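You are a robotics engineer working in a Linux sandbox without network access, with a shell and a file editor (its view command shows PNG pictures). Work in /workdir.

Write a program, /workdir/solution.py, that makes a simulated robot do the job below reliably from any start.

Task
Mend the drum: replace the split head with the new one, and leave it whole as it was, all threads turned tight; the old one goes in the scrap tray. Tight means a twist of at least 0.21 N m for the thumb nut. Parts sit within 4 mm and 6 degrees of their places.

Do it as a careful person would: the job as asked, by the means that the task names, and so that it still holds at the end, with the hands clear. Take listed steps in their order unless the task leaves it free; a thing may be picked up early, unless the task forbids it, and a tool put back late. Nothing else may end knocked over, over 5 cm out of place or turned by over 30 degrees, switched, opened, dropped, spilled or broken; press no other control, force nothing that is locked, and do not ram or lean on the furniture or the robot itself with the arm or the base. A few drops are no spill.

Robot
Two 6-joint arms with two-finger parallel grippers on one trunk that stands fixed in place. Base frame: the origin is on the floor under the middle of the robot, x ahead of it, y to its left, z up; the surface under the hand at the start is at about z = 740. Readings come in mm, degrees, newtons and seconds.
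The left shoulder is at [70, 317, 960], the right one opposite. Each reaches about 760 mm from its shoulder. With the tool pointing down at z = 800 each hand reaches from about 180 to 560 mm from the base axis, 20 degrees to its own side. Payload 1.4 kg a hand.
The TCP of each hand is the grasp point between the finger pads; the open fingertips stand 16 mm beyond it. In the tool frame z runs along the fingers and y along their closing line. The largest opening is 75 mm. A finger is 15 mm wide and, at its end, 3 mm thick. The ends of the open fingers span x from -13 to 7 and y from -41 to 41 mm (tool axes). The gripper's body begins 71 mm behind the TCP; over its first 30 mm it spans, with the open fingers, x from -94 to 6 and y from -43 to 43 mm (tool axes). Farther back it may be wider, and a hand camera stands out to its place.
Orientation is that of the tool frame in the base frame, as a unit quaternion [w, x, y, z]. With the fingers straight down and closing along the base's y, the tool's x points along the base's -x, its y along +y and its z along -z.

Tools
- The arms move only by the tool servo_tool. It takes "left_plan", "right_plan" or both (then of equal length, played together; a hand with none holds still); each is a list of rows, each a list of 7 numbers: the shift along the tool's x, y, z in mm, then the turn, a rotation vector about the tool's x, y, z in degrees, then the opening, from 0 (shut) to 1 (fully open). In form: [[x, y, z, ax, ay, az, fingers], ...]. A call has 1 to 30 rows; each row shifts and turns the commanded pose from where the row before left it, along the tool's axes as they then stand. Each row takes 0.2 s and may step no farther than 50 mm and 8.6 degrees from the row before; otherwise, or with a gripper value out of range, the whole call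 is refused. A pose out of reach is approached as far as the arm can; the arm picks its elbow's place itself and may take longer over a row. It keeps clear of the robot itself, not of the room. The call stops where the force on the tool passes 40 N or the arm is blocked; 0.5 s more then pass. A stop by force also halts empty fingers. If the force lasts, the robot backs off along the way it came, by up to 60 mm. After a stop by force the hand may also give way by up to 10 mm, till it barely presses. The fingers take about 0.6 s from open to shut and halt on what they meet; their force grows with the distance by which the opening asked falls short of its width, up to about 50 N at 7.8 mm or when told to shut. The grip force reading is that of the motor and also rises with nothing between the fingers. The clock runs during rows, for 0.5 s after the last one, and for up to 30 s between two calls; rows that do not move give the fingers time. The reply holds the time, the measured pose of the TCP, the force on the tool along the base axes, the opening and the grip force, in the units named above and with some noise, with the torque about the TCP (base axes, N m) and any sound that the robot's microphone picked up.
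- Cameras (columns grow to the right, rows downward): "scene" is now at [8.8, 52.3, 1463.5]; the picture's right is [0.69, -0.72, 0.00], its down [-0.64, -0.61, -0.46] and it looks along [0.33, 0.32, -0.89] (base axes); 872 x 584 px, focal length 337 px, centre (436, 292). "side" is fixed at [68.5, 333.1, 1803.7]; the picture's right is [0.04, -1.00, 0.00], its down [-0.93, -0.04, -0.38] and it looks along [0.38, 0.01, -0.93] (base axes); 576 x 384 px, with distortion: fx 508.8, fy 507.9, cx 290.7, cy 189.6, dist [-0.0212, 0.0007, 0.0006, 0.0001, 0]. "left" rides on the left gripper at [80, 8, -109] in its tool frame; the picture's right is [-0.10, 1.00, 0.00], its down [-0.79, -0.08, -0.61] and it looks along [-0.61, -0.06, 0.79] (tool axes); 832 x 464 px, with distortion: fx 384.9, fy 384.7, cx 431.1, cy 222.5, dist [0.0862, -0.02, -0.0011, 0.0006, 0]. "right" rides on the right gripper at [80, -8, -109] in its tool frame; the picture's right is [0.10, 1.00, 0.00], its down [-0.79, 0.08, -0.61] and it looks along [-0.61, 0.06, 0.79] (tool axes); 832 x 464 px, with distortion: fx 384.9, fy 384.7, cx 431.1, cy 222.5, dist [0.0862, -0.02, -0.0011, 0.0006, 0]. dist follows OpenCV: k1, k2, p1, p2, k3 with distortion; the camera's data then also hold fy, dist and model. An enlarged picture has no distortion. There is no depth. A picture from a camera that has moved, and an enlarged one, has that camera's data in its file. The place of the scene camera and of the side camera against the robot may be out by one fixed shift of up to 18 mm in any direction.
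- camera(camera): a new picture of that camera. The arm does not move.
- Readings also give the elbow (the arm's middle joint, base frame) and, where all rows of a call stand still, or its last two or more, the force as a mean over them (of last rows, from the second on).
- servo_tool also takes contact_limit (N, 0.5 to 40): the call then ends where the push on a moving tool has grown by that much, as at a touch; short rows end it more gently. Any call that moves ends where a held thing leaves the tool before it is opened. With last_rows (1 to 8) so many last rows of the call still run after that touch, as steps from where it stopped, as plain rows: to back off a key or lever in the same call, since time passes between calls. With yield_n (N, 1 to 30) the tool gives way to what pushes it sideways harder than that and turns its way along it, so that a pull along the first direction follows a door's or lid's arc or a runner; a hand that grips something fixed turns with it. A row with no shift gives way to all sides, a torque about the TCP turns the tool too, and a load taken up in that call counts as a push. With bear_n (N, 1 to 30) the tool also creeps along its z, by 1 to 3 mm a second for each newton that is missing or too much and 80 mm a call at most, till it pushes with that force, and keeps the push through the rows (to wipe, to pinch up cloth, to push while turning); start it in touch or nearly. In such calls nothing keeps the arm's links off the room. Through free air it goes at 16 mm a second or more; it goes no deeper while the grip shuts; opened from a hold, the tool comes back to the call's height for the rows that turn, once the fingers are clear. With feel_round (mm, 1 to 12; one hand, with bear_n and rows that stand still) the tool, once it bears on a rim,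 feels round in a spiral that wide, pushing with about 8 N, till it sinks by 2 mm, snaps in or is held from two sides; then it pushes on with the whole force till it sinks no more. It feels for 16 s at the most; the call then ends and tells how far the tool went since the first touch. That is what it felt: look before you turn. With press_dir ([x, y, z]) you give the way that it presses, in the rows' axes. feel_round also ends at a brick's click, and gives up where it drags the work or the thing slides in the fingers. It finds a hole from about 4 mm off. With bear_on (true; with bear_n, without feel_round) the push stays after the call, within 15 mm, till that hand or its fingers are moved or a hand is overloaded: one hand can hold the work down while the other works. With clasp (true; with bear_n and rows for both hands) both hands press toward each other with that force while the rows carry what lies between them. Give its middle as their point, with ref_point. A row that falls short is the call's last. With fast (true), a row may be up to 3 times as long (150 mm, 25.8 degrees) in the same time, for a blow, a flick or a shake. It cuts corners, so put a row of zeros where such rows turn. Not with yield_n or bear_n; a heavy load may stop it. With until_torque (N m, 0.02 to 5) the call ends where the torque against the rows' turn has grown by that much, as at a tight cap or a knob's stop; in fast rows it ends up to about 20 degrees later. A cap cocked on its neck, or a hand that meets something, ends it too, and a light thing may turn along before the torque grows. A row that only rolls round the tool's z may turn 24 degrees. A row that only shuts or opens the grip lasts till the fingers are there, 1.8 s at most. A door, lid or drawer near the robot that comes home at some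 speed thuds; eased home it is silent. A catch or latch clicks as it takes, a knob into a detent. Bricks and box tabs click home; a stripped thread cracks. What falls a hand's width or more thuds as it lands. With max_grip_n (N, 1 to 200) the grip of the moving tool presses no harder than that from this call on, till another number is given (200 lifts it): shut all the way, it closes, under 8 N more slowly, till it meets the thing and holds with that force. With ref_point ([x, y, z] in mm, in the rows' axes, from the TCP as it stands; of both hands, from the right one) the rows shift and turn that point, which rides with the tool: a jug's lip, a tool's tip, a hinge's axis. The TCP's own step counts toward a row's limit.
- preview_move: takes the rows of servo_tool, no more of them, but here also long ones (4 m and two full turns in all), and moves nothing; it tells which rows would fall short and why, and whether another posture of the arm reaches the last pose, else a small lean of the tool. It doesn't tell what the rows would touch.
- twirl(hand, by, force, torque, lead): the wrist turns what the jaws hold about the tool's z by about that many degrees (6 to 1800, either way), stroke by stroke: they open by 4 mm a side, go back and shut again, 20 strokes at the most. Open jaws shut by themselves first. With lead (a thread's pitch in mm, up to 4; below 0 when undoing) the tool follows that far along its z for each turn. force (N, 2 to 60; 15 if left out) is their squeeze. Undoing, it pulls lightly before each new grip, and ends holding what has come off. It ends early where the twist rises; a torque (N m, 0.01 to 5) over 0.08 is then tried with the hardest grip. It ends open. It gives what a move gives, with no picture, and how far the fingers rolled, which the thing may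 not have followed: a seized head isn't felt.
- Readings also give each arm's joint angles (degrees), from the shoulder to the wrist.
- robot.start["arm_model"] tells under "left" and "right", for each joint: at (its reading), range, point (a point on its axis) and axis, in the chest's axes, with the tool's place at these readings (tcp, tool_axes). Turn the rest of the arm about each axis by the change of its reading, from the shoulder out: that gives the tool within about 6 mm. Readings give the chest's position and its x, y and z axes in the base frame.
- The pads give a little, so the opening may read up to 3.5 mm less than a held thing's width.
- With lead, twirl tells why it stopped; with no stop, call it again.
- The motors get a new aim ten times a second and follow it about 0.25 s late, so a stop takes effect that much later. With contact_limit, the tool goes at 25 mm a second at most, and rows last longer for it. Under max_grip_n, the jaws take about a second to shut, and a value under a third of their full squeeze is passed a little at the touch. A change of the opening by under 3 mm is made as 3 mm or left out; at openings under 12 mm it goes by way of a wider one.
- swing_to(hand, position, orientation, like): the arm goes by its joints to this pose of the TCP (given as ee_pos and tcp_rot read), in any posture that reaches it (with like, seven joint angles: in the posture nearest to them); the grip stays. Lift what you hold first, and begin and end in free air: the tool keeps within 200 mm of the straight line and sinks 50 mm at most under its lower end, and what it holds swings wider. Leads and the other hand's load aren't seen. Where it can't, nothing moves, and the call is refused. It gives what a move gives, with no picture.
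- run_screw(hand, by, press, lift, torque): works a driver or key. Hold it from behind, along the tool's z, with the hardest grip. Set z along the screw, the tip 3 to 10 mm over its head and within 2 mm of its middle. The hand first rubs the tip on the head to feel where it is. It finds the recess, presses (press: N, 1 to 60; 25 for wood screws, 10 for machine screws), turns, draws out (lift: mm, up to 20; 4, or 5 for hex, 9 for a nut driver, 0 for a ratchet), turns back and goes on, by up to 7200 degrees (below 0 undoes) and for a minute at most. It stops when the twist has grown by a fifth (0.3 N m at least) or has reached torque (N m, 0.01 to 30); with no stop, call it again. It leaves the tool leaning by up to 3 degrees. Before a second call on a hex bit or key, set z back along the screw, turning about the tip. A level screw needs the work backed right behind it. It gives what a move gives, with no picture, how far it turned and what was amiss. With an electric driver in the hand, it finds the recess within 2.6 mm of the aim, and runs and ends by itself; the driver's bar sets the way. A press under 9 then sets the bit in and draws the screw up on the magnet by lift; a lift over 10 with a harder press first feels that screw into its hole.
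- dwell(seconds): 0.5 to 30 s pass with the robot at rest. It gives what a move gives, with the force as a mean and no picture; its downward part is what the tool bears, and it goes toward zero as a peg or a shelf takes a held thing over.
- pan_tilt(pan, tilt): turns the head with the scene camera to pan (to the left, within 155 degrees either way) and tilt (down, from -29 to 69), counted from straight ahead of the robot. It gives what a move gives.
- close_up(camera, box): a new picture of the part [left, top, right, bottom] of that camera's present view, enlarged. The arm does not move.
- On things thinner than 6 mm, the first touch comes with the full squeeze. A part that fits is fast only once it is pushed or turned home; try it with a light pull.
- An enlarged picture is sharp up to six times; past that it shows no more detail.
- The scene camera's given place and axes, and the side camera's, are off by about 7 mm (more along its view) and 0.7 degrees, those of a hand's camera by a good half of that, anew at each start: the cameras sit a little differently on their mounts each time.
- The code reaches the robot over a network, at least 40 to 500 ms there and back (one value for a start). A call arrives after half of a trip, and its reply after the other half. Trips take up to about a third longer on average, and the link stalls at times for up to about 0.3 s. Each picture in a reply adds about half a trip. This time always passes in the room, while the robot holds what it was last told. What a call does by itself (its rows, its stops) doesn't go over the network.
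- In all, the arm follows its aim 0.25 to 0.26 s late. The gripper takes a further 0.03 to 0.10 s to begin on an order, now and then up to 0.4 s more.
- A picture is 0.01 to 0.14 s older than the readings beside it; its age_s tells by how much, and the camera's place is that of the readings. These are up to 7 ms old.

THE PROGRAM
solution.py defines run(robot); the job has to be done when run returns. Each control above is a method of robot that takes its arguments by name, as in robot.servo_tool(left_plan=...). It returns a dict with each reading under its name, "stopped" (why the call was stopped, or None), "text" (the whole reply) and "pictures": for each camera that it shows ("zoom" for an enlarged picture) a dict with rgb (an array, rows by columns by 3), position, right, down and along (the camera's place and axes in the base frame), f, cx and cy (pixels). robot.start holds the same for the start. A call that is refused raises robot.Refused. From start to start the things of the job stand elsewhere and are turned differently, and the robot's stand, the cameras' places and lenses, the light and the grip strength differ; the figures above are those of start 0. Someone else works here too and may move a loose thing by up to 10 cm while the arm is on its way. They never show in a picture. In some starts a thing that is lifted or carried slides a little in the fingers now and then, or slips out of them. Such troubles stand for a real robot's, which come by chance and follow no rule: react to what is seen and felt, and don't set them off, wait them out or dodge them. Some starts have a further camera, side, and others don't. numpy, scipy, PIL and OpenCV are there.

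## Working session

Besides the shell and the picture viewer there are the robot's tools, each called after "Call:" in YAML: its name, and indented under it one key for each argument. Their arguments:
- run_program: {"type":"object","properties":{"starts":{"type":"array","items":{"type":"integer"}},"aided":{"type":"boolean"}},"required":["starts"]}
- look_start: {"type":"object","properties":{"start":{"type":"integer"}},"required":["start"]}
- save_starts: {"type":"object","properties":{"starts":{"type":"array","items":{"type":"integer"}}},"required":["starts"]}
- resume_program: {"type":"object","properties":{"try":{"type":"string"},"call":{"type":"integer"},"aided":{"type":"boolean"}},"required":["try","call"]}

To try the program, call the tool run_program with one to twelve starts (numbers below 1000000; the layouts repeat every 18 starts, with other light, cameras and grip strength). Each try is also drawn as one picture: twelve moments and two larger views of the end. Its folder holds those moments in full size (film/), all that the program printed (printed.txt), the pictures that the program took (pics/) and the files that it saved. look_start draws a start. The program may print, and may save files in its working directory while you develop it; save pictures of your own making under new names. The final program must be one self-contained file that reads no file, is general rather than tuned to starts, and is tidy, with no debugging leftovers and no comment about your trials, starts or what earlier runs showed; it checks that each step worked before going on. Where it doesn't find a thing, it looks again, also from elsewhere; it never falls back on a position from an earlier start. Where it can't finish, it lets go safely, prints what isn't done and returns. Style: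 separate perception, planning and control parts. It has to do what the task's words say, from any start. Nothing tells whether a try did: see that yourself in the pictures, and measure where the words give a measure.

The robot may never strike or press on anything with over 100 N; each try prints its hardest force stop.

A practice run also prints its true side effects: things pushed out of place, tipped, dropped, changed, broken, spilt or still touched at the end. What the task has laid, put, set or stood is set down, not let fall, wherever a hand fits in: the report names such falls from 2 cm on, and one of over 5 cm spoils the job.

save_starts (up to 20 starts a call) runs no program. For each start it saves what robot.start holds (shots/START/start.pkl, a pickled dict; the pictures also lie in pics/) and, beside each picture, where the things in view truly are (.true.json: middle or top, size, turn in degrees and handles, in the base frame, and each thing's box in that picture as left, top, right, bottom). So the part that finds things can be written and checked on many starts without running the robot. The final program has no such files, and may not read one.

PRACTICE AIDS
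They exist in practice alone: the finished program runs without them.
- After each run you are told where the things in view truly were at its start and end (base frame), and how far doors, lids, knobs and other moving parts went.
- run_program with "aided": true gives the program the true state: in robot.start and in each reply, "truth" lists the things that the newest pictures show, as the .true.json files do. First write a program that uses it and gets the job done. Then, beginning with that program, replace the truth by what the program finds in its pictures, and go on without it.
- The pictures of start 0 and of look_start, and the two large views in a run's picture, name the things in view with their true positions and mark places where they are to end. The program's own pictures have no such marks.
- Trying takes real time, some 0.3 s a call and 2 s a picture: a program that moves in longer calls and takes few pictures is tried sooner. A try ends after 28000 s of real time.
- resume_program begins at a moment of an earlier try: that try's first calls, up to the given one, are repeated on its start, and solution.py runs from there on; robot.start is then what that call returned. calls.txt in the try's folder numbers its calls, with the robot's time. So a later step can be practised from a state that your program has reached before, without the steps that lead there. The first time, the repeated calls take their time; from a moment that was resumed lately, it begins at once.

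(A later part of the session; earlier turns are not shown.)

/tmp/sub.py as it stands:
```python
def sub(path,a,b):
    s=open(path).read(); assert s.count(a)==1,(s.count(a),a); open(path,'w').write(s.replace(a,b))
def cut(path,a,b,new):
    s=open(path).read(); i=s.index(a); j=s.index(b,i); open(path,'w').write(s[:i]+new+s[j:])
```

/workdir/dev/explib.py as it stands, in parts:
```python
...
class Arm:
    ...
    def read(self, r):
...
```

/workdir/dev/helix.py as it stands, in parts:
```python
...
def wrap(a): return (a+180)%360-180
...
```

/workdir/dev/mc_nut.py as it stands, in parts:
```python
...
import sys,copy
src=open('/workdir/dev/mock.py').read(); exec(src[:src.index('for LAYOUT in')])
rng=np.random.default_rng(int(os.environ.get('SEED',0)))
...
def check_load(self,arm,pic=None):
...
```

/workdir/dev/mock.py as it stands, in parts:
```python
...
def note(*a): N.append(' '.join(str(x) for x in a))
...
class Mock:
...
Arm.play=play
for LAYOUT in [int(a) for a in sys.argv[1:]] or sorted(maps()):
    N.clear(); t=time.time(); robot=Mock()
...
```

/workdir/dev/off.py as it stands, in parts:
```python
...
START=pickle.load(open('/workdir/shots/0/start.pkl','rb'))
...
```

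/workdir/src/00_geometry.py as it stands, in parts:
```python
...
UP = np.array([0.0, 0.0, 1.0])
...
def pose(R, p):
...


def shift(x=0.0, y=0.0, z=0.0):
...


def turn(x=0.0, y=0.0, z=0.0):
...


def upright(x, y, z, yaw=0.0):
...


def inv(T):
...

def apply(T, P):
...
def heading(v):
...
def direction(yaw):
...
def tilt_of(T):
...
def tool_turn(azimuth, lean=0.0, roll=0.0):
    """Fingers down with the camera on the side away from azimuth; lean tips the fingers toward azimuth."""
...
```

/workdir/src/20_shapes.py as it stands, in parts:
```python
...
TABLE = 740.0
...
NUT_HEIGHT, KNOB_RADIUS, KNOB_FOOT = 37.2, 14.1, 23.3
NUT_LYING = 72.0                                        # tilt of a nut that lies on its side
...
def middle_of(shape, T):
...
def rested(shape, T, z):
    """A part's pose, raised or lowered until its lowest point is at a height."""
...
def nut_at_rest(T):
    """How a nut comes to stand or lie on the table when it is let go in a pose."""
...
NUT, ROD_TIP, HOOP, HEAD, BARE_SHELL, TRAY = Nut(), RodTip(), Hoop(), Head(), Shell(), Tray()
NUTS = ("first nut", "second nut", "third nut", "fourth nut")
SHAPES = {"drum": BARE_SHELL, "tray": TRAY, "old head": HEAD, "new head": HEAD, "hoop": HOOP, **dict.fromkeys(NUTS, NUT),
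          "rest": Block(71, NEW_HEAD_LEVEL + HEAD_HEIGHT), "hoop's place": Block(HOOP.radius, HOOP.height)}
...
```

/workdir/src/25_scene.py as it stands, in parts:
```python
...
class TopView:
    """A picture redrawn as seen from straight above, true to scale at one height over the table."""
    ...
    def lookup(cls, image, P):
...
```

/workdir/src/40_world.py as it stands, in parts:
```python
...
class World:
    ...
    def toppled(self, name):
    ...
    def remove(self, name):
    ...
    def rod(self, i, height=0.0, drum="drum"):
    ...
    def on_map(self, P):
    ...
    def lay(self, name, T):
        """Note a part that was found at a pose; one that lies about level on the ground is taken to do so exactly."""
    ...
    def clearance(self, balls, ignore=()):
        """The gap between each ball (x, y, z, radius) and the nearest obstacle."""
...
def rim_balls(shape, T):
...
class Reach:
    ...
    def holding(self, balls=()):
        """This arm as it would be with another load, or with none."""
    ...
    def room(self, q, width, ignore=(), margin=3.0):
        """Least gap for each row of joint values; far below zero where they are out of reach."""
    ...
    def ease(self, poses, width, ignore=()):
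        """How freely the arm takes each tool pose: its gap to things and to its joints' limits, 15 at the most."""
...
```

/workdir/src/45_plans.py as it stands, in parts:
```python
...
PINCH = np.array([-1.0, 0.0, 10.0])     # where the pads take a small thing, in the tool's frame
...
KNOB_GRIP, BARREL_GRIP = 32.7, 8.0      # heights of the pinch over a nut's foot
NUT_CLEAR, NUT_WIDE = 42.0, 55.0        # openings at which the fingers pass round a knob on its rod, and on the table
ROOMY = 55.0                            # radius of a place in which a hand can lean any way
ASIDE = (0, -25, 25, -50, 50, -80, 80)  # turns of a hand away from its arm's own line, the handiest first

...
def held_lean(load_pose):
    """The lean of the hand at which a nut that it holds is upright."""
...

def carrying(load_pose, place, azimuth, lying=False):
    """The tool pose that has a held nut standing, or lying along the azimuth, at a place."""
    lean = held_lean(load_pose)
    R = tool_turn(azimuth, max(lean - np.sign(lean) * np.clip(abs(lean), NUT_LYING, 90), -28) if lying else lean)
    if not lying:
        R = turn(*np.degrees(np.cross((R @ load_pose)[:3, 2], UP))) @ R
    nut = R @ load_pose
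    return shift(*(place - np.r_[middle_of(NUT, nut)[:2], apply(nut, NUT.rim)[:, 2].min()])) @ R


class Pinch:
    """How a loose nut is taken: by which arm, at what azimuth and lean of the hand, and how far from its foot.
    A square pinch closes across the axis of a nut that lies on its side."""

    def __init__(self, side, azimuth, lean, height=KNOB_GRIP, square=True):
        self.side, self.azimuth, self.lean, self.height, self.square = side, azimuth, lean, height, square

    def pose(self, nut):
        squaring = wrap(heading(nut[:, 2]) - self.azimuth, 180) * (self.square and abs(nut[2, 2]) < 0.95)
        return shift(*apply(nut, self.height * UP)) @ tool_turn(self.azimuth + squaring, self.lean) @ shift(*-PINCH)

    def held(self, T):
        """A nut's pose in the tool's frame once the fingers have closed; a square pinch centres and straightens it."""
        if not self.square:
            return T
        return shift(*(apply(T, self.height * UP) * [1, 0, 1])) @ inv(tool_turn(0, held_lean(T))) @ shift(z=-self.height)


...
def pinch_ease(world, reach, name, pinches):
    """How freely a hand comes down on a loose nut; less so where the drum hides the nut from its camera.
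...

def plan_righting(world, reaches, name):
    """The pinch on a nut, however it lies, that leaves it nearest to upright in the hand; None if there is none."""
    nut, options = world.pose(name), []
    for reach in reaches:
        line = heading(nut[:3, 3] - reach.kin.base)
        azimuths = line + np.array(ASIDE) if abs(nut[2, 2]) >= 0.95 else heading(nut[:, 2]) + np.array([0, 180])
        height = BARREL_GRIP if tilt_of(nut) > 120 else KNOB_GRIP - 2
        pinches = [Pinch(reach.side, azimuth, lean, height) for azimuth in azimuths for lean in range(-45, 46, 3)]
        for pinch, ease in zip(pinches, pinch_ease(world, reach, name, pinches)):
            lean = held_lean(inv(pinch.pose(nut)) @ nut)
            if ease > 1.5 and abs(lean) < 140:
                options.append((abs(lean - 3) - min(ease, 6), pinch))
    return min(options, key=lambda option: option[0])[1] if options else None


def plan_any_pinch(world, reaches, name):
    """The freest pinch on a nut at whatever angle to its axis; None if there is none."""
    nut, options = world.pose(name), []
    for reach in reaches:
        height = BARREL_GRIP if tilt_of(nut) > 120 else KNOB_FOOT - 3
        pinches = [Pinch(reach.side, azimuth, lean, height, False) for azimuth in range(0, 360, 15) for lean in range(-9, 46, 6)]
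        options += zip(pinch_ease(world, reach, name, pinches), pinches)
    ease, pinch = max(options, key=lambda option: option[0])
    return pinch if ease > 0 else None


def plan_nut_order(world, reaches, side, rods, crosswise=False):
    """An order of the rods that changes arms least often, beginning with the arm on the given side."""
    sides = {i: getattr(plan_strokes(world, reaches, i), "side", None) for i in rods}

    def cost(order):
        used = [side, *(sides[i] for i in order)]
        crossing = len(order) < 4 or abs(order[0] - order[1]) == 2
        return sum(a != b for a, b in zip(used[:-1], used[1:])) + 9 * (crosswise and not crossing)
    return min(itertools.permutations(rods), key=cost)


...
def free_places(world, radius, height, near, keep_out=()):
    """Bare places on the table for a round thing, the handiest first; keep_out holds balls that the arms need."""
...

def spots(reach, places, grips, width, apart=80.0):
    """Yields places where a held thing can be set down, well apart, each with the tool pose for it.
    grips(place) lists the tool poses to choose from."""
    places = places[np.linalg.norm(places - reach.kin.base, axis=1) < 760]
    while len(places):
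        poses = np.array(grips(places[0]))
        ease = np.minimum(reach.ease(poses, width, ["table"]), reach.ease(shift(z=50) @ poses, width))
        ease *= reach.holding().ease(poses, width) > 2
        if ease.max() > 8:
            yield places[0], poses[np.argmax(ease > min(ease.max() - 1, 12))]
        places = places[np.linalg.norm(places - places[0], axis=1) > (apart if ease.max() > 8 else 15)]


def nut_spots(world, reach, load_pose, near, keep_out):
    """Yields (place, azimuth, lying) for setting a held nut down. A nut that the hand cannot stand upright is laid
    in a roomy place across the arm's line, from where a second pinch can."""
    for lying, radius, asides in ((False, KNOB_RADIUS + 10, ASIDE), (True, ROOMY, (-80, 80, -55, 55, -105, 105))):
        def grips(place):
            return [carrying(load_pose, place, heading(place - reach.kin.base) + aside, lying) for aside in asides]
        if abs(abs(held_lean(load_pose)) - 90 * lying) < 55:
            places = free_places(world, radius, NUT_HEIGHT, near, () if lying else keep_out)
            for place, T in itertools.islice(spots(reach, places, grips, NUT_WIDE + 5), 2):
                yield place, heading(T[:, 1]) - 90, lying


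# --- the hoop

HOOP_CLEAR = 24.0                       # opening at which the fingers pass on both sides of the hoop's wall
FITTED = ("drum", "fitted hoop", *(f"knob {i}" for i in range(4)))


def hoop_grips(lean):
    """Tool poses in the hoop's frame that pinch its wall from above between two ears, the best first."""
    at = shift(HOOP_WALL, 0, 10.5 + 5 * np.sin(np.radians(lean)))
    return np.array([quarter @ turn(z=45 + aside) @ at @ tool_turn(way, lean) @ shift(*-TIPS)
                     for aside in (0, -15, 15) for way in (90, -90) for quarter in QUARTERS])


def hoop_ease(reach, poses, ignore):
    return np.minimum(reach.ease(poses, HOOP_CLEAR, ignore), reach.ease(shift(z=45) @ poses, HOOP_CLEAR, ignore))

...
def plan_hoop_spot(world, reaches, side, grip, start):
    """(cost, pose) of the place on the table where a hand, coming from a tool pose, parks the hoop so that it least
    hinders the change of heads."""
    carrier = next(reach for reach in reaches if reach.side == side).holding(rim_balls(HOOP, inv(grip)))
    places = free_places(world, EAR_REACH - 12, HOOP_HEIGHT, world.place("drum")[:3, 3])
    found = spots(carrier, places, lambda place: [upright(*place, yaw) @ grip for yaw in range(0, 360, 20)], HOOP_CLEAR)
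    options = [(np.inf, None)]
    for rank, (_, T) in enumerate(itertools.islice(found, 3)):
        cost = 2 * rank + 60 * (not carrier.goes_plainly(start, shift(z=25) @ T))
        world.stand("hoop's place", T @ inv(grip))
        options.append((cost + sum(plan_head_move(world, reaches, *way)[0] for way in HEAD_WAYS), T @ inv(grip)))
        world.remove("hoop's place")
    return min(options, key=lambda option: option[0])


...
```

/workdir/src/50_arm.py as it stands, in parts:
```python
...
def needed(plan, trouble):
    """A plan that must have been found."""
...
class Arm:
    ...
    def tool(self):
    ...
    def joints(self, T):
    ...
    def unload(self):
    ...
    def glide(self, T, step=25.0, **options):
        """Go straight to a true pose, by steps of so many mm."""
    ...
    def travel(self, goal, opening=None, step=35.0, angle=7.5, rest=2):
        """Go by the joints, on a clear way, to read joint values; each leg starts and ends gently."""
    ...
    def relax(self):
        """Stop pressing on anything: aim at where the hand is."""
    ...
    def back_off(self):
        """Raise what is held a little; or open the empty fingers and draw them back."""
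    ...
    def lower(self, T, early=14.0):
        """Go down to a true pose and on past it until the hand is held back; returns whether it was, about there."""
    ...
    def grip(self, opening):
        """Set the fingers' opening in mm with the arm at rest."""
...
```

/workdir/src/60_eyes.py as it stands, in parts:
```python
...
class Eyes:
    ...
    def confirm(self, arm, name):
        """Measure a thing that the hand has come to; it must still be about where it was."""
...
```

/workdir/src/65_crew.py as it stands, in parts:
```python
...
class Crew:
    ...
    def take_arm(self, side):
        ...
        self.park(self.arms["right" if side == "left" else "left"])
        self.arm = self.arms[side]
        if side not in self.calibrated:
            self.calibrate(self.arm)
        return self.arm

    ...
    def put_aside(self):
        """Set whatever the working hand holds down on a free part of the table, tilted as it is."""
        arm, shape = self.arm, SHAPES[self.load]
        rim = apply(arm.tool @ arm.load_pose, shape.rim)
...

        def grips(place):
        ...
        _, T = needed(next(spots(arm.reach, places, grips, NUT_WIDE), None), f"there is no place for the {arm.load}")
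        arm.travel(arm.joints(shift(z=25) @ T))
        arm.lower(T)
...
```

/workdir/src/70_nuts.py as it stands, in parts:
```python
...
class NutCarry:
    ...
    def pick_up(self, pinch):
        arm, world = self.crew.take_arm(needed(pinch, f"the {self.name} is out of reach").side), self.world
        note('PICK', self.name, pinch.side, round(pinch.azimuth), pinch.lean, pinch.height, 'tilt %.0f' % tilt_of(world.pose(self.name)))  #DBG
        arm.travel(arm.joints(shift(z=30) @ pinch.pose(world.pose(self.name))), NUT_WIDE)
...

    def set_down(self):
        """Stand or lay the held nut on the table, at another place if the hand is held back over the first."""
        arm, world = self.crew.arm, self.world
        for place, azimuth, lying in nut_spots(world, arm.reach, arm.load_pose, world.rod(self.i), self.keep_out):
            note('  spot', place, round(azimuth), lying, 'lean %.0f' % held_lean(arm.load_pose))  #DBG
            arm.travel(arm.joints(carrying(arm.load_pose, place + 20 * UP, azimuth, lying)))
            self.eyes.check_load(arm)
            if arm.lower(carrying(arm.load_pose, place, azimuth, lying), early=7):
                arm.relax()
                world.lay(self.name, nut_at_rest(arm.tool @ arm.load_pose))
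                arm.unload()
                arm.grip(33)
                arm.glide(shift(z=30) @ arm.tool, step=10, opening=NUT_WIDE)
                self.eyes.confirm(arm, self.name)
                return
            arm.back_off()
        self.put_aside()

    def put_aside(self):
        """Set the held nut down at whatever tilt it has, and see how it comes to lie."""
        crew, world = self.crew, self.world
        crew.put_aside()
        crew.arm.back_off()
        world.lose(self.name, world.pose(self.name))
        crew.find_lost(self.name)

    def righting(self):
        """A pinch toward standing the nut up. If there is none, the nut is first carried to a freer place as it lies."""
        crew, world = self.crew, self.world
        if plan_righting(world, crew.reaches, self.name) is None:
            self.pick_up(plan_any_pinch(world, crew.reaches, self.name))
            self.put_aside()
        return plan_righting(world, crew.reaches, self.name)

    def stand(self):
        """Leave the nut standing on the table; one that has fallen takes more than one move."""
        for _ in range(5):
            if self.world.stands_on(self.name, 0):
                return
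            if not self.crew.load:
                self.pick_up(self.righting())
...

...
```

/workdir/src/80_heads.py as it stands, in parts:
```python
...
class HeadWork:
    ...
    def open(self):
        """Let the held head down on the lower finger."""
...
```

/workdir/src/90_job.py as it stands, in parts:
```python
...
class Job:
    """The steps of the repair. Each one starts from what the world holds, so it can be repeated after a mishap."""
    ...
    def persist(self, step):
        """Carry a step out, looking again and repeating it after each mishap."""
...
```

View /workdir/view/a.png

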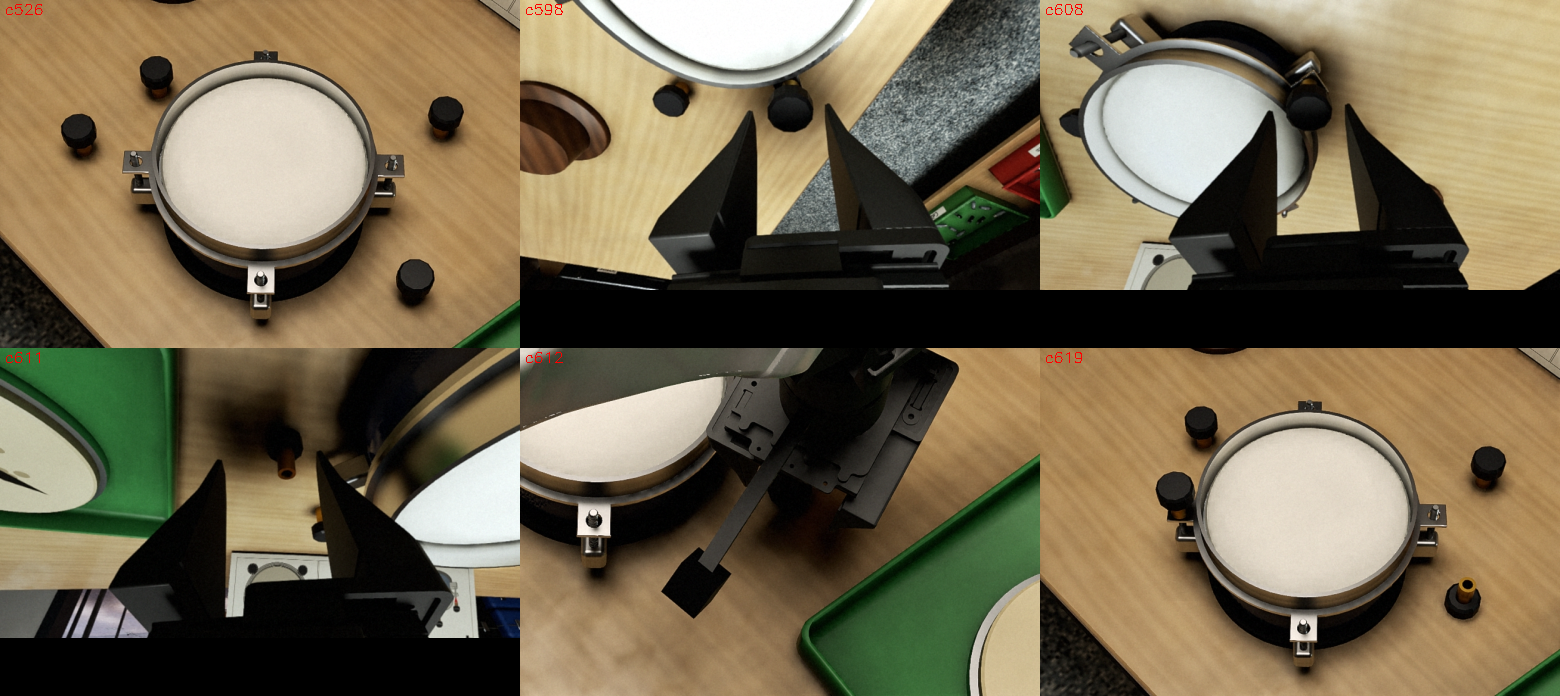

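```bash
cd /workdir && for r in 025_start66:537 023_start39:579 023_start39:525 025_start58:519 025_start59:547 025_start59:430; do d=${r%:*}; n=${r#*:}; echo "== $r"; grep -n "MISHAP # $n" -B6 -A14 runs/$d/notes.txt | grep -v "route\|travel\|core\|look drum\|look tray" | cut -c1-170 | head -11; done
```

```text
== 025_start66:537
508- look first nut l 0.4 # 536 sup 0.09 n 114 sur 1 d [-1.9  0.2 -0.2  0.1] est [556.7  68.2] -103.2 true [503, 154, 758] -152 180
509- look first nut l 6 # 536 sup 0.13 n 110 sur 7 d [-16.8   0.7  -0.4   0.1] est [556.7  68.2] -103.2 true [503, 154, 758] -152 180
510- look first nut s 0.4 # 537 sup 0.13 n 97 sur 0 d [-0.4 -0.1 -0.   0. ] est [556.7  68.2] -103.2 true [503, 154, 758] -152 180
511- look first nut s 6 # 537 sup 0.19 n 98 sur 12 d [15.6 14.6  0.1 -0. ] est [556.7  68.2] -103.2 true [503, 154, 758] -152 180
512:MISHAP # 537 confirm < pick_up < fetch < fit_nuts | the first nut is not seen where it was
518- look second nut s 0.4 # 547 sup 0.69 n 98 sur 4 d [-1.9 -1.2  0.  -0. ] est [458.6 164.5] 64.3 true [458, 164, 758] -79 0
519- look third nut s 0.4 # 549 sup 0.64 n 88 sur 0 d [ 0.8 -0.3  0.1  0. ] est [341.2 -98.4] 33.0 true [345, -99, 758] 159 0
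520- look fourth nut s 0.4 # 551 sup 0.72 n 102 sur 3 d [-0.3 -2.2 -0.2 -0. ] est [ 495.5 -148. ] -112.0 true [495, -147, 758] -98 0
521- look old head s 0.4 # 553 sup 0.47 n 185 sur 0 d [ 0.2  0.   0.2 -0. ] est [ 236.5 -272.3] -0.0 true [240, -275, 752] -169 0
522- fallen first nut # 555 sup 0.81 n 142 sur 0 est [500.9 152.3 764. ] tilt 180 toward 42 true [503, 154, 758] -152 180
523- fallen first nut # 556 sup 0.80 n 142 sur 0 est [502.1 152.7 762.1] tilt 180 toward 61 true [503, 154, 758] -152 180
== 023_start39:579
534-CHECKPOINT 6 575 put the thumb nuts back t 1064.6 real 2072
535-PICK first nut left -105 16 32.7 tilt 0
538- look first nut l 0.4 # 579 sup 0.35 n 46 sur 0 d [ 0.1 -0.3  0.1 -0. ] est [338.6 -99.3] -32.0 true [337, -102, 758] 69 0
539- look first nut l 6 # 579 sup 0.35 n 46 sur 0 d [ 0.2 -0.5 -0.1  0. ] est [338.6 -99.3] -32.0 true [337, -102, 758] 69 0
540:MISHAP # 579 confirm < pick_up < fetch < fit_nuts | the first nut is not seen where it was
546- look second nut s 0.4 # 590 sup 0.70 n 79 sur 1 d [ 0.3  0.4 -0.2  0. ] est [293.  -53.4] 106.4 true [292, -57, 758] 125 0
547- look fourth nut s 0.4 # 592 sup 0.77 n 87 sur 1 d [-0.3 -0.4 -0.2 -0. ] est [556.9  61.8] -57.8 true [555, 58, 758] 130 0
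548- look third nut s 0.4 # 594 sup 0.73 n 102 sur 0 d [0.1 0.2 0.1 0. ] est [ 466.9 -186.1] -115.8 true [464, -189, 758] 170 0
549- look old head s 0.4 # 596 sup 0.48 n 220 sur 0 d [ 0.  -0.  -0.3  0. ] est [ 240.  -304.4] -0.0 true [236, -305, 752] -144 0
550- fallen first nut # 598 sup 0.69 n 84 sur 0 est [ 344.3 -100.4  766.7] tilt 45 toward 169 true [337, -102, 758] 69 0
551- fallen first nut # 599 sup 0.64 n 88 sur 0 est [337.7 -99.4 761. ] tilt 1 toward 105 true [337, -102, 758] 69 0
== 023_start39:525
476-CHECKPOINT 5 522 put the hoop back t 978.0 real 1926
477-  hoop take [(-3, 'l'), (-2, 'l'), (3, 'l')]
480- look hoop l 0.4 # 525 sup 0.04 n 306 sur 2 d [-1.3 -0.6  0.7 -0. ] est [519.2 190.5] 122.1 true [547, 170, 752] -103 0
481- look hoop l 6 # 525 sup 0.49 n 238 sur 34 d [-26.9 -10.4   2.4  -0. ] est [519.2 190.5] 122.1 true [547, 170, 752] -103 0
482:MISHAP # 525 confirm < take < take_hoop < fit_hoop | the hoop has moved
488- look first nut s 0.4 # 535 sup 0.61 n 89 sur 1 d [-0.1  1.   0.1  0. ] est [ 338.2 -100.1] -32.0 true [337, -102, 758] 69 0
489- look second nut s 0.4 # 536 sup 0.71 n 79 sur 1 d [-0.6  0.8 -0.  -0. ] est [293.4 -52.8] 106.4 true [292, -57, 758] 125 0
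490- look fourth nut s 0.4 # 538 sup 0.71 n 109 sur 5 d [-1.9 -0.8 -0.4 -0. ] est [558.1  61. ] -57.8 true [555, 58, 758] 130 0
491- look third nut s 0.4 # 540 sup 0.74 n 102 sur 1 d [0.5 0.9 0.2 0. ] est [ 466.6 -185.5] -115.8 true [464, -189, 758] 170 0
492- look hoop s 0.4 # 542 sup 0.68 n 571 sur 52 d [-3.5 -5.6  0.6  0.5] est [540.  173.9] 122.1 true [547, 170, 752] -103 0
493- look hoop s 6 # 542 sup 0.68 n 571 sur 2 d [-3.6 -6.1 -0.   0.5] est [540.  173.9] 122.1 true [547, 170, 752] -103 0
== 025_start58:519
471- fallen hoop # 516 sup 0.76 n 567 sur 0 est [640.5 295.  752.7] tilt 0 toward -79 true [635, 299, 752] -61 0
472-  hoop take [(3, 'l'), (3, 'l'), (8, 'l')]
475- look hoop l 0.4 # 519 sup 0.06 n 227 sur 10 d [ 1.9 10.6  0.1  1.2] est [640.5 295. ] -106.5 true [686, 300, 752] -61 0
476- look hoop l 6 # 519 sup 0.19 n 246 sur 32 d [15.7 35.3  0.2  5.3] est [640.5 295. ] -106.5 true [686, 300, 752] -61 0
477:MISHAP # 519 confirm < enter < take < take_hoop < fit_hoop | the hoop is not seen where it was
483- look first nut s 0.4 # 530 sup 0.79 n 109 sur 0 d [-0.1 -0.3 -0.1  0. ] est [566.6 -99.4] -73.4 true [560, -94, 758] -122 0
484- look fourth nut s 0.4 # 531 sup 0.78 n 100 sur 0 d [-0.1 -0.2  0.  -0. ] est [ 469.5 -194. ] -161.5 true [464, -189, 758] -126 0
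485- look second nut s 0.4 # 533 sup 0.76 n 100 sur 0 d [-0.1  0.1  0.1  0. ] est [494.6  65.2] 119.9 true [490, 70, 758] -26 0
486- look third nut s 0.4 # 535 sup 0.74 n 73 sur 0 d [-0.   0.1  0.  -0. ] est [ 268.8 -112.4] 91.4 true [264, -108, 758] -146 0
487- look old head s 0.4 # 537 sup 0.60 n 202 sur 0 d [ 0.1 -0.   0.2 -0. ] est [ 257.4 -339.2] 0.0 true [252, -334, 752] -136 0
488- fallen hoop # 539 sup 0.78 n 566 sur 0 est [691.6 295.7 752.9] tilt 0 toward 3 true [686, 300, 752] -61 0
== 025_start59:547
504-CHECKPOINT 5 544 put the hoop back t 1004.4 real 2080
505-  hoop take [(-2, 'l'), (-1, 'l'), (5, 'l')]
508- look hoop l 0.4 # 547 sup 0.05 n 301 sur 0 d [-0.1  0.8 -0.2 -0. ] est [638.9 231.6] 120.3 true [640, 290, 752] -15 0
509- look hoop l 6 # 547 sup 0.09 n 418 sur 41 d [ 27.2 -24.2   0.1 -11.8] est [638.9 231.6] 120.3 true [640, 290, 752] -15 0
510:MISHAP # 547 confirm < enter < take < take_hoop < fit_hoop | the hoop is not seen where it was
516- look first nut s 0.4 # 557 sup 0.78 n 114 sur 0 d [ 0.1 -0.   0.   0. ] est [ 431.  -530.9] -123.2 true [419, -527, 758] 164 0
517- look fourth nut s 0.4 # 558 sup 0.42 n 114 sur 0 d [-0.1  0.   0.  -0. ] est [ 326.  -603.8] 137.3 true [314, -599, 758] 172 0
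518- look second nut s 0.4 # 560 sup 0.79 n 94 sur 0 d [-0.1 -0.   0.1  0. ] est [411.9  76.9] 42.0 true [404, 75, 758] -105 0
519- look third nut s 0.4 # 561 sup 0.76 n 100 sur 0 d [ 0.1 -0.1  0.   0. ] est [482.3  20.1] -130.3 true [474, 18, 758] -27 0
520- look old head s 0.4 # 563 sup 0.56 n 334 sur 1 d [-0.1 -0.1  0.4  0. ] est [ 299.8 -378.3] -0.0 true [289, -375, 752] -126 0
521- fallen hoop # 565 sup 0.76 n 565 sur 0 est [647.3 292.9 752.7] tilt 0 toward -37 true [640, 290, 752] -15 0
== 025_start59:430
398- look new head l 40 # 427 sup 0.34 n 284 sur 0 d [ 1.3  2.5  0.2 -0. ] est [690.5  13.6] -0.0 true [682, 12, 779] -157 0
401- look new head l 0.4 # 430 sup 0.17 n 159 sur 1 d [-0.1  1.  -0.3  0.1] est [691.1  14.1] -0.0 true [682, 12, 779] -157 0
402- look new head l 6 # 430 sup 0.27 n 162 sur 1 d [-0.5  5.3  0.6  0. ] est [691.1  14.1] -0.0 true [682, 12, 779] -157 0
403- look new head l 40 # 430 sup 0.27 n 162 sur 0 d [-0.4  5.4  0.5  0. ] est [691.1  14.1] -0.0 true [682, 12, 779] -157 0
404:MISHAP # 430 confirm < enter < take_from_rest < fit_new_head | the new head is not seen where it was
410- look new head s 0.4 # 441 sup 0.53 n 333 sur 2 d [ 0.  -0.1  0.9  0. ] est [691.1  14.1] -0.0 true [682, 12, 779] -157 0
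411- look first nut s 0.4 # 443 sup 0.78 n 114 sur 1 d [ 1.  -2.8 -0.1 -0. ] est [ 432.2 -531.9] -123.2 true [419, -527, 758] 164 0
412- look fourth nut s 0.4 # 444 sup 0.40 n 114 sur 0 d [-0.6 -0.6  0.   0. ] est [ 325.5 -605. ] 137.3 true [314, -599, 758] 172 0
413- look second nut s 0.4 # 446 sup 0.77 n 94 sur 1 d [-0.9  1.  -0.1  0. ] est [412.1  76.7] 42.0 true [404, 75, 758] -105 0
414- look third nut s 0.4 # 447 sup 0.76 n 100 sur 4 d [ 1.9 -1.3 -0.3 -0. ] est [484.4  20.6] -130.3 true [474, 18, 758] -27 0
415- look hoop s 0.4 # 449 sup 0.75 n 568 sur 9 d [-2.7  0.2  1.  -0.5] est [638.4 234.1] 121.0 true [631, 228, 752] -15 0
```

```bash
cd /workdir && grep -n "def tool_turn" -A6 src/00_geometry.py; cat > dev/mc_any.py <<'EOF'
import sys,copy
src=open('/workdir/dev/mock.py').read(); exec(src[:src.index('for LAYOUT in')])
rng=np.random.default_rng(0)
def best(W,reaches,name,leans,rolls,width,height):
    nut=W.pose(name); out=-999
    for reach in reaches:
        poses=np.array([shift(*apply(nut,height*UP))@tool_turn(a,l,r)@shift(*-PINCH) for a in range(0,360,15) for l in leans for r in rolls])
        way=np.array([shift(z=z)@poses for z in (30,0)])
        out=max(out,np.minimum(reach.ease(way,width,[name]),reach.room(reach.joints(way),width,[name,'table'])-4).min(0).max())
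    return round(out)
for LAYOUT in [int(a) for a in sys.argv[2:]]:
    robot=Mock(); job=Job(robot)
    while job.steps[0][0]!='put the thumb nuts back': job.persist(job.steps.pop(0)[1])
    for trial in range(int(sys.argv[1])):
        j=copy.deepcopy(job,{id(START):START}); W=j.world; i=int(rng.integers(4)); name=NUTS[i]; p0=W.pose(name)[:3,3]; W.remove(name)
        while True:
            p=p0+rng.uniform(30,100)*direction(rng.uniform(0,360)); tilt=[180,72,180][trial%3]
            T=rested(NUT,upright(*p,rng.uniform(0,360))@turn(y=tilt)@shift(z=-18),TABLE)
            gap=W.clearance(rim_balls(NUT,T),['table']).min()
            if gap>5 and TopView.lookup(W.table,W.on_map(p))>20: break
        W.lay(name,T); R=j.crew.reaches; h=BARREL_GRIP if tilt>120 else KNOB_FOOT-3; w=30 if tilt>120 else 46
        b=best(W,R,name,range(-9,46,6),(0,),55,h)
        if b<=0:
            sys.stdout.write(f"{LAYOUT} {tilt} {p[:2].round()} gap {gap:.0f}: {b} lean60 {best(W,R,name,range(-21,64,6),(0,),55,h)} narrow {best(W,R,name,range(-9,46,6),(0,),w,h)} roll {best(W,R,name,range(-9,46,6),(0,-30,30,-60,60,-90,90),55,h)} both {best(W,R,name,range(-9,46,6),(0,-30,30,-60,60,-90,90),w,h)} r45 {best(W,R,name,range(-9,58,6),(0,-25,25,-50,50),w,h)}\n"); sys.stdout.flush()
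    sys.stdout.write(f"done {LAYOUT}\n")
EOF
export OMP_NUM_THREADS=1 OPENBLAS_NUM_THREADS=1; (timeout 560 python3 dev/mc_any.py 24 0 2 4 6 8 10 13 15 17 > /tmp/a.txt 2>&1 & timeout 560 python3 dev/mc_any.py 24 1 3 5 7 9 12 14 16 > /tmp/b.txt 2>&1; wait); cat /tmp/a.txt /tmp/b.txt | grep -c done; cat /tmp/a.txt /tmp/b.txt | grep -v done | cut -c1-200
```

```text
109:def tool_turn(azimuth, lean=0.0, roll=0.0):
110-    """Fingers down with the camera on the side away from azimuth; lean tips the fingers toward azimuth."""
111-    return turn(z=azimuth) @ turn(y=-lean) @ turn(y=180) @ turn(z=roll)
112-
113-
114-def axis_rot(axis, angle):
115-    """Rotation matrices about a coordinate axis for an array of angles in radians."""
17
0 180 [620. 403.] gap 19: -12 lean60 -4 narrow -11 roll 3 both 11 r45 11
2 72 [639.  55.] gap 23: -12 lean60 -12 narrow -15 roll -7 both -7 r45 -12
2 72 [601. -31.] gap 10: -5 lean60 -5 narrow -2 roll -4 both -2 r45 -1
2 180 [666. 223.] gap 22: -2 lean60 -2 narrow -2 roll 5 both 13 r45 12
2 180 [580.   8.] gap 10: -17 lean60 -9 narrow -8 roll 9 both 9 r45 1
4 72 [539.  25.] gap 12: -4 lean60 -4 narrow -1 roll -1 both 0 r45 -1
4 180 [ 307. -195.] gap 10: -3 lean60 -3 narrow 5 roll 6 both 6 r45 6
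6 180 [520. -10.] gap 19: 0 lean60 2 narrow 5 roll 15 both 15 r45 11
15 180 [572.  63.] gap 13: -6 lean60 -5 narrow 2 roll 3 both 4 r45 5
17 180 [ 494. -296.] gap 30: -5 lean60 1 narrow 1 roll 9 both 15 r45 15
3 180 [ 257. -167.] gap 18: 0 lean60 0 narrow 10 roll 3 both 10 r45 10
9 72 [569.  57.] gap 24: -1 lean60 -1 narrow 2 roll -1 both 2 r45 2
9 72 [ 538. -205.] gap 22: -5 lean60 -5 narrow -5 roll -1 both 1 r45 0
12 72 [543.  38.] gap 9: -4 lean60 -1 narrow 0 roll 2 both 3 r45 0
14 72 [ 528. -196.] gap 11: -11 lean60 -11 narrow -10 roll -5 both -2 r45 -2
14 180 [562. 108.] gap 14: -2 lean60 -2 narrow 3 roll 5 both 7 r45 9
14 180 [ 579. -125.] gap 30: -11 lean60 -11 narrow -5 roll 9 both 15 r45 15
14 180 [537. -34.] gap 21: -1 lean60 1 narrow 3 roll 15 both 15 r45 10
16 72 [ 551. -192.] gap 27: 0 lean60 0 narrow 0 roll 1 both 3 r45 3
16 180 [667.  48.] gap 22: -2 lean60 -1 narrow 11 roll 7 both 13 r45 12
16 180 [544. -10.] gap 6: -6 lean60 -6 narrow -4 roll 12 both 11 r45 5
16 180 [517.  42.] gap 8: -9 lean60 -9 narrow -6 roll 1 both 2 r45 0
```

```bash
cd /workdir && python3 - <<'EOF'
exec(open('/tmp/sub.py').read())
cut('src/45_plans.py','class Pinch:','    def held(self, T):','''class Pinch:
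    """How a loose nut is taken: by which arm, at what azimuth, lean and roll of the hand, and how far from its foot.
    A square pinch closes across the axis of a nut that lies on its side."""

    def __init__(self, side, azimuth, lean, height=KNOB_GRIP, square=True, roll=0):
        self.side, self.azimuth, self.lean, self.height, self.square, self.roll = side, azimuth, lean, height, square, roll

    def pose(self, nut):
        azimuth = self.azimuth + wrap(heading(nut[:, 2]) - self.azimuth, 180) * (self.square and abs(nut[2, 2]) < 0.95)
        return shift(*apply(nut, self.height * UP)) @ tool_turn(azimuth, self.lean, self.roll) @ shift(*-PINCH)

''')
cut('src/45_plans.py','def plan_any_pinch(','def plan_nut_order(','''def plan_any_pinch(world, reaches, name):
    """The freest pinch on a nut at whatever angle to its axis, with the least roll that will do; None if there is none."""
    height = BARREL_GRIP if tilt_of(world.pose(name)) > 120 else KNOB_FOOT - 3 if world.toppled(name) else KNOB_GRIP
    for roll in (0, 30, 60, 90):
        options = []
        for reach, way in itertools.product(reaches, {roll, -roll}):
            pinches = [Pinch(reach.side, azimuth, lean, height, False, way)
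                       for azimuth in range(0, 360, 15) for lean in range(-9, 46, 6)]
            options += zip(pinch_ease(world, reach, name, pinches), pinches)
        ease, pinch = max(options, key=lambda option: option[0])
        if ease > 2 - roll / 20:
            return pinch
    return None


''')
sub('src/70_nuts.py',"pinch.lean, pinch.height,","pinch.lean, pinch.height, pinch.square, pinch.roll,")
EOF
export OMP_NUM_THREADS=1 OPENBLAS_NUM_THREADS=1; cat /tmp/mc_10_9.txt | cut -c1-150; echo; echo; cat /tmp/mc_16_5.txt | cut -c1-150; echo; echo; cat /tmp/mc_6_7.txt | cut -c1-150; echo; echo; cat /tmp/mc_3_7.txt
```

```text
PICK first nut left 15 45 20.3 tilt 72
MISHAP needed < pick_up < fetch < <lambda> the first nut is out of reach
PICK first nut left 330 45 20.3 tilt 72
MISHAP needed < pick_up < fetch < <lambda> the first nut is out of reach
PICK first nut left 330 45 20.3 tilt 72
MISHAP needed < pick_up < fetch < <lambda> the first nut is out of reach
PICK first nut left 330 45 20.3 tilt 72
MISHAP needed < pick_up < fetch < <lambda> the first nut is out of reach
PICK first nut right 30 45 20.3 tilt 72
MISHAP needed < pick_up < fetch < <lambda> the first nut is out of reach
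PICK first nut right 30 39 20.3 tilt 72
MISHAP needed < pick_up < fetch < <lambda> the first nut is out of reach
PICK first nut right 45 39 20.3 tilt 72
PICK first nut right 26 45 30.700000000000003 tilt 72
  spot [ 424. -378.  740.] -92 False lean -27
PICK first nut right -12 24 32.7 tilt 0


PICK third nut right 316 3 30.700000000000003 tilt 72
  spot [ 520. -150.  740.] -37 True lean -72
PICK third nut right 323 3 30.700000000000003 tilt 72
  spot [ 520. -150.  740.] -37 True lean -73
PICK third nut right 323 3 30.700000000000003 tilt 72
  spot [ 520. -150.  740.] -37 True lean -73
PICK third nut right 323 3 30.700000000000003 tilt 72
  spot [ 520. -150.  740.] -37 True lean -69
PICK third nut right 323 3 30.700000000000003 tilt 72
  spot [ 520. -150.  740.] -37 True lean -72
MISHAP fetch < <lambda> the third nut cannot be brought to its rod
PICK third nut right 323 3 30.700000000000003 tilt 72
  spot [ 520. -150.  740.] -37 True lean -72
PICK third nut right 323 3 30.700000000000003 tilt 72
  spot [ 520. -150.  740.] -37 True lean -70
PICK third nut right 323 3 30.700000000000003 tilt 72
  spot [ 520. -150.  740.] 73 True lean -63
PICK third nut right 73 30 30.700000000000003 tilt 72
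  spot [ 388. -486.  740.] -110 False lean -41
PICK third nut right -30 16 32.7 tilt 0


PICK second nut left -26 45 8.0 tilt 180
  spot [508.  90. 740.] 80 True lean -137
PICK second nut left 80 3 30.700000000000003 tilt 72
  spot [508.  90. 740.] 55 True lean -72
PICK second nut left 55 3 30.700000000000003 tilt 72
  spot [508.  90. 740.] 55 True lean -71
PICK second nut left 55 3 30.700000000000003 tilt 72
  spot [508.  90. 740.] 30 True lean -69
PICK second nut left 30 6 30.700000000000003 tilt 72
  spot [508.  90. 740.] -105 True lean -66
MISHAP fetch < <lambda> the second nut cannot be brought to its rod
PICK second nut left 75 -42 30.700000000000003 tilt 72


PICK fourth nut right 90 45 8.0 tilt 180
  spot [ 436. -198.  740.] -90 True lean -132
PICK fourth nut right 270 6 30.700000000000003 tilt 72
  spot [ 436. -198.  740.] -265 True lean -62
PICK fourth nut right 95 45 30.700000000000003 tilt 72
  spot [ 484. -222.  740.] -270 False lean -24
PICK fourth nut right 35 24 32.7 tilt 0
  spot [ 436. -198.  740.] 15 False lean 18
PICK fourth nut right 15 24 32.7 tilt 0
```

```bash
cd /workdir && python3 - <<'EOF'
exec(open('/tmp/sub.py').read())
cut('src/45_plans.py','def carrying(','class Pinch:','''def setting(shape, load_pose, tool, place):
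    """The tool pose, turned like a given one, that has a held thing resting on a place."""
    T = tool @ load_pose
    return shift(*(place - np.r_[middle_of(shape, T)[:2], apply(T, shape.rim)[:, 2].min()])) @ tool


def carrying(load_pose, place, azimuth):
    """The tool pose that has a held nut standing at a place."""
    R = tool_turn(azimuth, held_lean(load_pose))
    return setting(NUT, load_pose, turn(*np.degrees(np.cross((R @ load_pose)[:3, 2], UP))) @ R, place)


''')
cut('src/45_plans.py','def plan_righting(','def plan_any_pinch(','''def plan_righting(world, reaches, name):
    """(cost, pinch) of the pinch on a nut, however it lies, that leaves it nearest to upright in the hand."""
    nut, options = world.pose(name), [(180.0, None)]
    for reach in reaches:
        line = heading(nut[:3, 3] - reach.kin.base)
        azimuths = line + np.array(ASIDE) if abs(nut[2, 2]) >= 0.95 else heading(nut[:, 2]) + np.array([0, 180])
        height = BARREL_GRIP if tilt_of(nut) > 120 else KNOB_GRIP - 2
        pinches = [Pinch(reach.side, azimuth, lean, height) for azimuth in azimuths for lean in range(-45, 46, 3)]
        for pinch, ease in zip(pinches, pinch_ease(world, reach, name, pinches)):
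            lean = held_lean(inv(pinch.pose(nut)) @ nut)
            if ease > 1.5 and abs(lean) < 140:
                options.append((abs(lean - 3) - min(ease, 6), pinch))
    return min(options, key=lambda option: option[0])


''')
cut('src/45_plans.py','def spots(','# --- the hoop','''def spots(reach, places, grips, width, apart=80.0):
    """Yields places where a held thing can be set down, well apart, each with its free tool poses, the best first.
    grips(place) lists the tool poses to choose from."""
    places = places[np.linalg.norm(places - reach.kin.base, axis=1) < 760]
    while len(places):
        poses = np.array(grips(places[0]))
        ease = np.minimum(reach.ease(poses, width, ["table"]), reach.ease(shift(z=50) @ poses, width))
        ease = np.minimum(ease, 12) * (reach.holding().ease(poses, width) > 2)
        if ease.max() > 8:
            yield places[0], poses[ease > 8][np.argsort(-ease[ease > 8], kind="stable")]
        places = places[np.linalg.norm(places - places[0], axis=1) > (apart if ease.max() > 8 else 15)]


def nut_spots(world, reach, load_pose, near, keep_out):
    """Yields (place, azimuth) for standing a held nut on the table."""
    def grips(place):
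        return [carrying(load_pose, place, heading(place - reach.kin.base) + aside) for aside in ASIDE]

    if abs(held_lean(load_pose)) < 55:
        places = free_places(world, KNOB_RADIUS + 10, NUT_HEIGHT, near, keep_out)
        for place, poses in spots(reach, places, grips, NUT_WIDE + 5):
            yield place, heading(poses[0][:, 1]) - 90


def roomy_spots(world, reach, shape, load_pose, tool):
    """Yields, for one roomy place after another, the tool poses that set a held thing down tilted as at a given one."""
    def grips(place):
        return [setting(shape, load_pose, turn(z=yaw) @ tool, place) for yaw in range(0, 360, 20)]

    places = free_places(world, max(shape.radius + 15, 55), 50, (2 * tool[:3, 3] + reach.kin.base) / 3)
    return (poses for _, poses in spots(reach, places, grips, NUT_WIDE))


def plan_laying(world, reaches, reach, name, load_pose, tool):
    """The tool pose that lays a held nut down where the next pinch will right it best; None if there is no place.
    The hand may keep the tilt of its present pose, or lean so that the nut comes to lie on its side."""
    lean, options = held_lean(load_pose), [(np.inf, None)]
    on_side = shift(*tool[:3, 3]) @ tool_turn(0, max(lean - np.sign(lean) * np.clip(abs(lean), NUT_LYING, 90), -28))
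    for tilted in [on_side] * (45 < abs(lean) < 145) + [tool]:
        for poses in itertools.islice(roomy_spots(world, reach, NUT, load_pose, tilted), 5):
            for T in poses:
                world.lay(name, nut_at_rest(T @ load_pose))
                options.append((plan_righting(world, reaches, name)[0], T))
                world.remove(name)
            if min(cost for cost, _ in options) < 30:
                return min(options, key=lambda option: option[0])[1]
    return min(options, key=lambda option: option[0])[1]


''')
sub('src/45_plans.py','''ROOMY = 55.0                            # radius of a place in which a hand can lean any way
''','')
sub('src/45_plans.py','for rank, (_, T) in enumerate(itertools.islice(found, 3)):','for rank, (_, (T, *_)) in enumerate(itertools.islice(found, 3)):')
cut('src/65_crew.py','        arm, shape = self.arm, SHAPES[self.load]','        arm.travel(arm.joints(shift(z=25) @ T))','''        arm = self.arm
        found = roomy_spots(self.world, arm.reach, SHAPES[arm.load], arm.load_pose, arm.tool)
        T = needed(next(found, None), f"there is no place for the {arm.load}")[0]
''')
cut('src/70_nuts.py','    def set_down(self):','    def stand(self):','''    def set_down(self):
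        """Stand the held nut on the table, at another place if the hand is held back over the first.
        One that the hand cannot stand upright is laid down for a second pinch."""
        arm, world = self.crew.arm, self.world
        for place, azimuth in itertools.islice(nut_spots(world, arm.reach, arm.load_pose, world.rod(self.i), self.keep_out), 3):
            note('  spot', place, round(azimuth), 'lean %.0f' % held_lean(arm.load_pose))  #DBG
            arm.travel(arm.joints(carrying(arm.load_pose, place + 20 * UP, azimuth)))
            self.eyes.check_load(arm)
            if arm.lower(carrying(arm.load_pose, place, azimuth), early=7):
                return self.let_go()
            arm.back_off()
        return self.lay_down()

    def lay_down(self):
        arm = self.crew.arm
        T = needed(plan_laying(self.world, self.crew.reaches, arm.reach, self.name, arm.load_pose, arm.tool),
                   f"there is no place for the {self.name}")
        note('  lay', T[:2, 3], round(heading(T[:, 1]) - 90), 'lean %.0f tilt %.0f' % (held_lean(arm.load_pose), tilt_of(T @ arm.load_pose)))  #DBG
        arm.travel(arm.joints(shift(z=20) @ T))
        self.eyes.check_load(arm)
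        arm.lower(T)
        self.let_go()

    def let_go(self):
        arm = self.crew.arm
        arm.relax()
        self.world.lay(self.name, nut_at_rest(arm.tool @ arm.load_pose))
        arm.unload()
        arm.grip(max(33, arm.width + 4))
        arm.glide(shift(z=30) @ arm.tool, step=10, opening=NUT_WIDE)
        self.eyes.confirm(arm, self.name)

    def righting(self):
        """A pinch toward standing the nut up. If there is none, the nut is first carried to a freer place."""
        world, reaches = self.world, self.crew.reaches
        if plan_righting(world, reaches, self.name)[1] is None:
            self.pick_up(plan_any_pinch(world, reaches, self.name))
            self.lay_down()
        return plan_righting(world, reaches, self.name)[1]

''')
EOF
sed -n 190,206p src/20_shapes.py; grep -n "def rested" -A6 src/*.py; grep -n "class Nut" -A22 src/20_shapes.py | head -40
```

```text
def middle_of(shape, T):
    return apply(T, shape.height / 2 * UP)


def rested(shape, T, z):
    """A part's pose, raised or lowered until its lowest point is at a height."""
    return shift(z=z - apply(T, shape.rim)[:, 2].min()) @ T


def nut_at_rest(T):
    """How a nut comes to stand or lie on the table when it is let go in a pose."""
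    if 45 < tilt_of(T) < 125:
        T = upright(*apply(T, KNOB_FOOT * UP), heading(T[:, 2])) @ turn(y=NUT_LYING) @ shift(z=-KNOB_FOOT)
    return rested(NUT, T, TABLE)


src/20_shapes.py:195:def rested(shape, T, z):
src/20_shapes.py-196-    """A part's pose, raised or lowered until its lowest point is at a height."""
src/20_shapes.py-197-    return shift(z=z - apply(T, shape.rim)[:, 2].min()) @ T
src/20_shapes.py-198-
src/20_shapes.py-199-
src/20_shapes.py-200-def nut_at_rest(T):
src/20_shapes.py-201-    """How a nut comes to stand or lie on the table when it is let go in a pose."""
40:class Nut:
41-    """Thumb nut; the origin is the middle of the barrel's open end."""
42-
43-    radius, height = KNOB_RADIUS, NUT_HEIGHT
44-    rim = np.vstack([circle(r, z, 12)[:, :3] for r, z in ((6.6, 0), (KNOB_RADIUS, KNOB_FOOT), (KNOB_RADIUS, NUT_HEIGHT - 1))])
45-    tilts, spins = {0: 1, 40: 8, NUT_LYING: 16, 100: 8, 135: 8, 180: 1}, (0,)
46-    likely, sure = 0.36, 0.52   # shares of its edges that must match: where it is expected, and anywhere else
47-
48-    def edges(self, eye):
49-        r = KNOB_RADIUS
50-        knob = [(r - 1, KNOB_FOOT), (r, KNOB_FOOT + 1), (r, NUT_HEIGHT - 2.1), (r - 2.1, NUT_HEIGHT)]
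51-        barrel = outline([(6.6, 0), (6.6, KNOB_FOOT)], eye, 0.8, ends=(True, False))
52-        apart = ~behind_cylinder(barrel[:, :3], eye, r + 1, KNOB_FOOT - 0.5, NUT_HEIGHT)
53-        return np.vstack([outline(knob, eye, 1.5, dark=1), barrel[apart]])
54-
55-    def hides(self, P, eye):
56-        return (behind_cylinder(P, eye, 13.2, KNOB_FOOT + 0.5, NUT_HEIGHT - 1.5)
57-                | behind_cylinder(P, eye, 6.2, 0.3, KNOB_FOOT))
58-
59-
60-class RodTip:
61-    """The end of a rod that stands out over the hoop; the origin is the middle of its flat top."""
62-
```

```bash
cd /workdir && python3 - <<'EOF'
exec(open('/tmp/sub.py').read())
sub('src/20_shapes.py','''    if 45 < tilt_of(T) < 125:
        T = upright(*apply(T, KNOB_FOOT * UP), heading(T[:, 2])) @ turn(y=NUT_LYING) @ shift(z=-KNOB_FOOT)
''','''    if tilt_of(T) > 20:
        tilt = NUT_LYING if tilt_of(T) < 125 else 180
        T = upright(*apply(T, KNOB_FOOT * UP), heading(T[:, 2])) @ turn(y=tilt) @ shift(z=-KNOB_FOOT)
''')
EOF
export OMP_NUM_THREADS=1 OPENBLAS_NUM_THREADS=1; rm -f /tmp/mc_*; (timeout 1500 python3 dev/mc_nut.py 12 0 2 4 6 8 10 13 15 17 > /tmp/a.txt 2>&1 & timeout 1500 python3 dev/mc_nut.py 12 1 3 5 7 9 12 14 16 > /tmp/b.txt 2>&1; wait); cat /tmp/a.txt /tmp/b.txt | cut -c1-400
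```

```text
Traceback (most recent call last):
  File "/workdir/dev/mc_nut.py", line 26, in <module>
    j.persist(lambda: NutCarry(j.crew,i).fetch()); r=str(sum(l.startswith('PICK') for l in N))+'!'*sum(l.startswith('MISHAP') for l in N)
    ~~~~~~~~~^^^^^^^^^^^^^^^^^^^^^^^^^^^^^^^^^^^^
  File "<string>", line 3208, in persist
  File "/workdir/dev/mc_nut.py", line 26, in <lambda>
    j.persist(lambda: NutCarry(j.crew,i).fetch()); r=str(sum(l.startswith('PICK') for l in N))+'!'*sum(l.startswith('MISHAP') for l in N)
                      ~~~~~~~~~~~~~~~~~~~~~~~~^^
  File "<string>", line 2767, in fetch
  File "<string>", line 2718, in set_down
  File "<string>", line 2722, in lay_down
  File "<string>", line 1621, in plan_laying
TypeError: can't multiply sequence by non-int of type 'numpy.bool'
Traceback (most recent call last):
  File "/workdir/dev/mc_nut.py", line 26, in <module>
    j.persist(lambda: NutCarry(j.crew,i).fetch()); r=str(sum(l.startswith('PICK') for l in N))+'!'*sum(l.startswith('MISHAP') for l in N)
    ~~~~~~~~~^^^^^^^^^^^^^^^^^^^^^^^^^^^^^^^^^^^^
  File "<string>", line 3208, in persist
  File "/workdir/dev/mc_nut.py", line 26, in <lambda>
    j.persist(lambda: NutCarry(j.crew,i).fetch()); r=str(sum(l.startswith('PICK') for l in N))+'!'*sum(l.startswith('MISHAP') for l in N)
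                      ~~~~~~~~~~~~~~~~~~~~~~~~^^
  File "<string>", line 2763, in fetch
  File "<string>", line 2744, in righting
  File "<string>", line 2722, in lay_down
  File "<string>", line 1621, in plan_laying
TypeError: can't multiply sequence by non-int of type 'numpy.bool'
```

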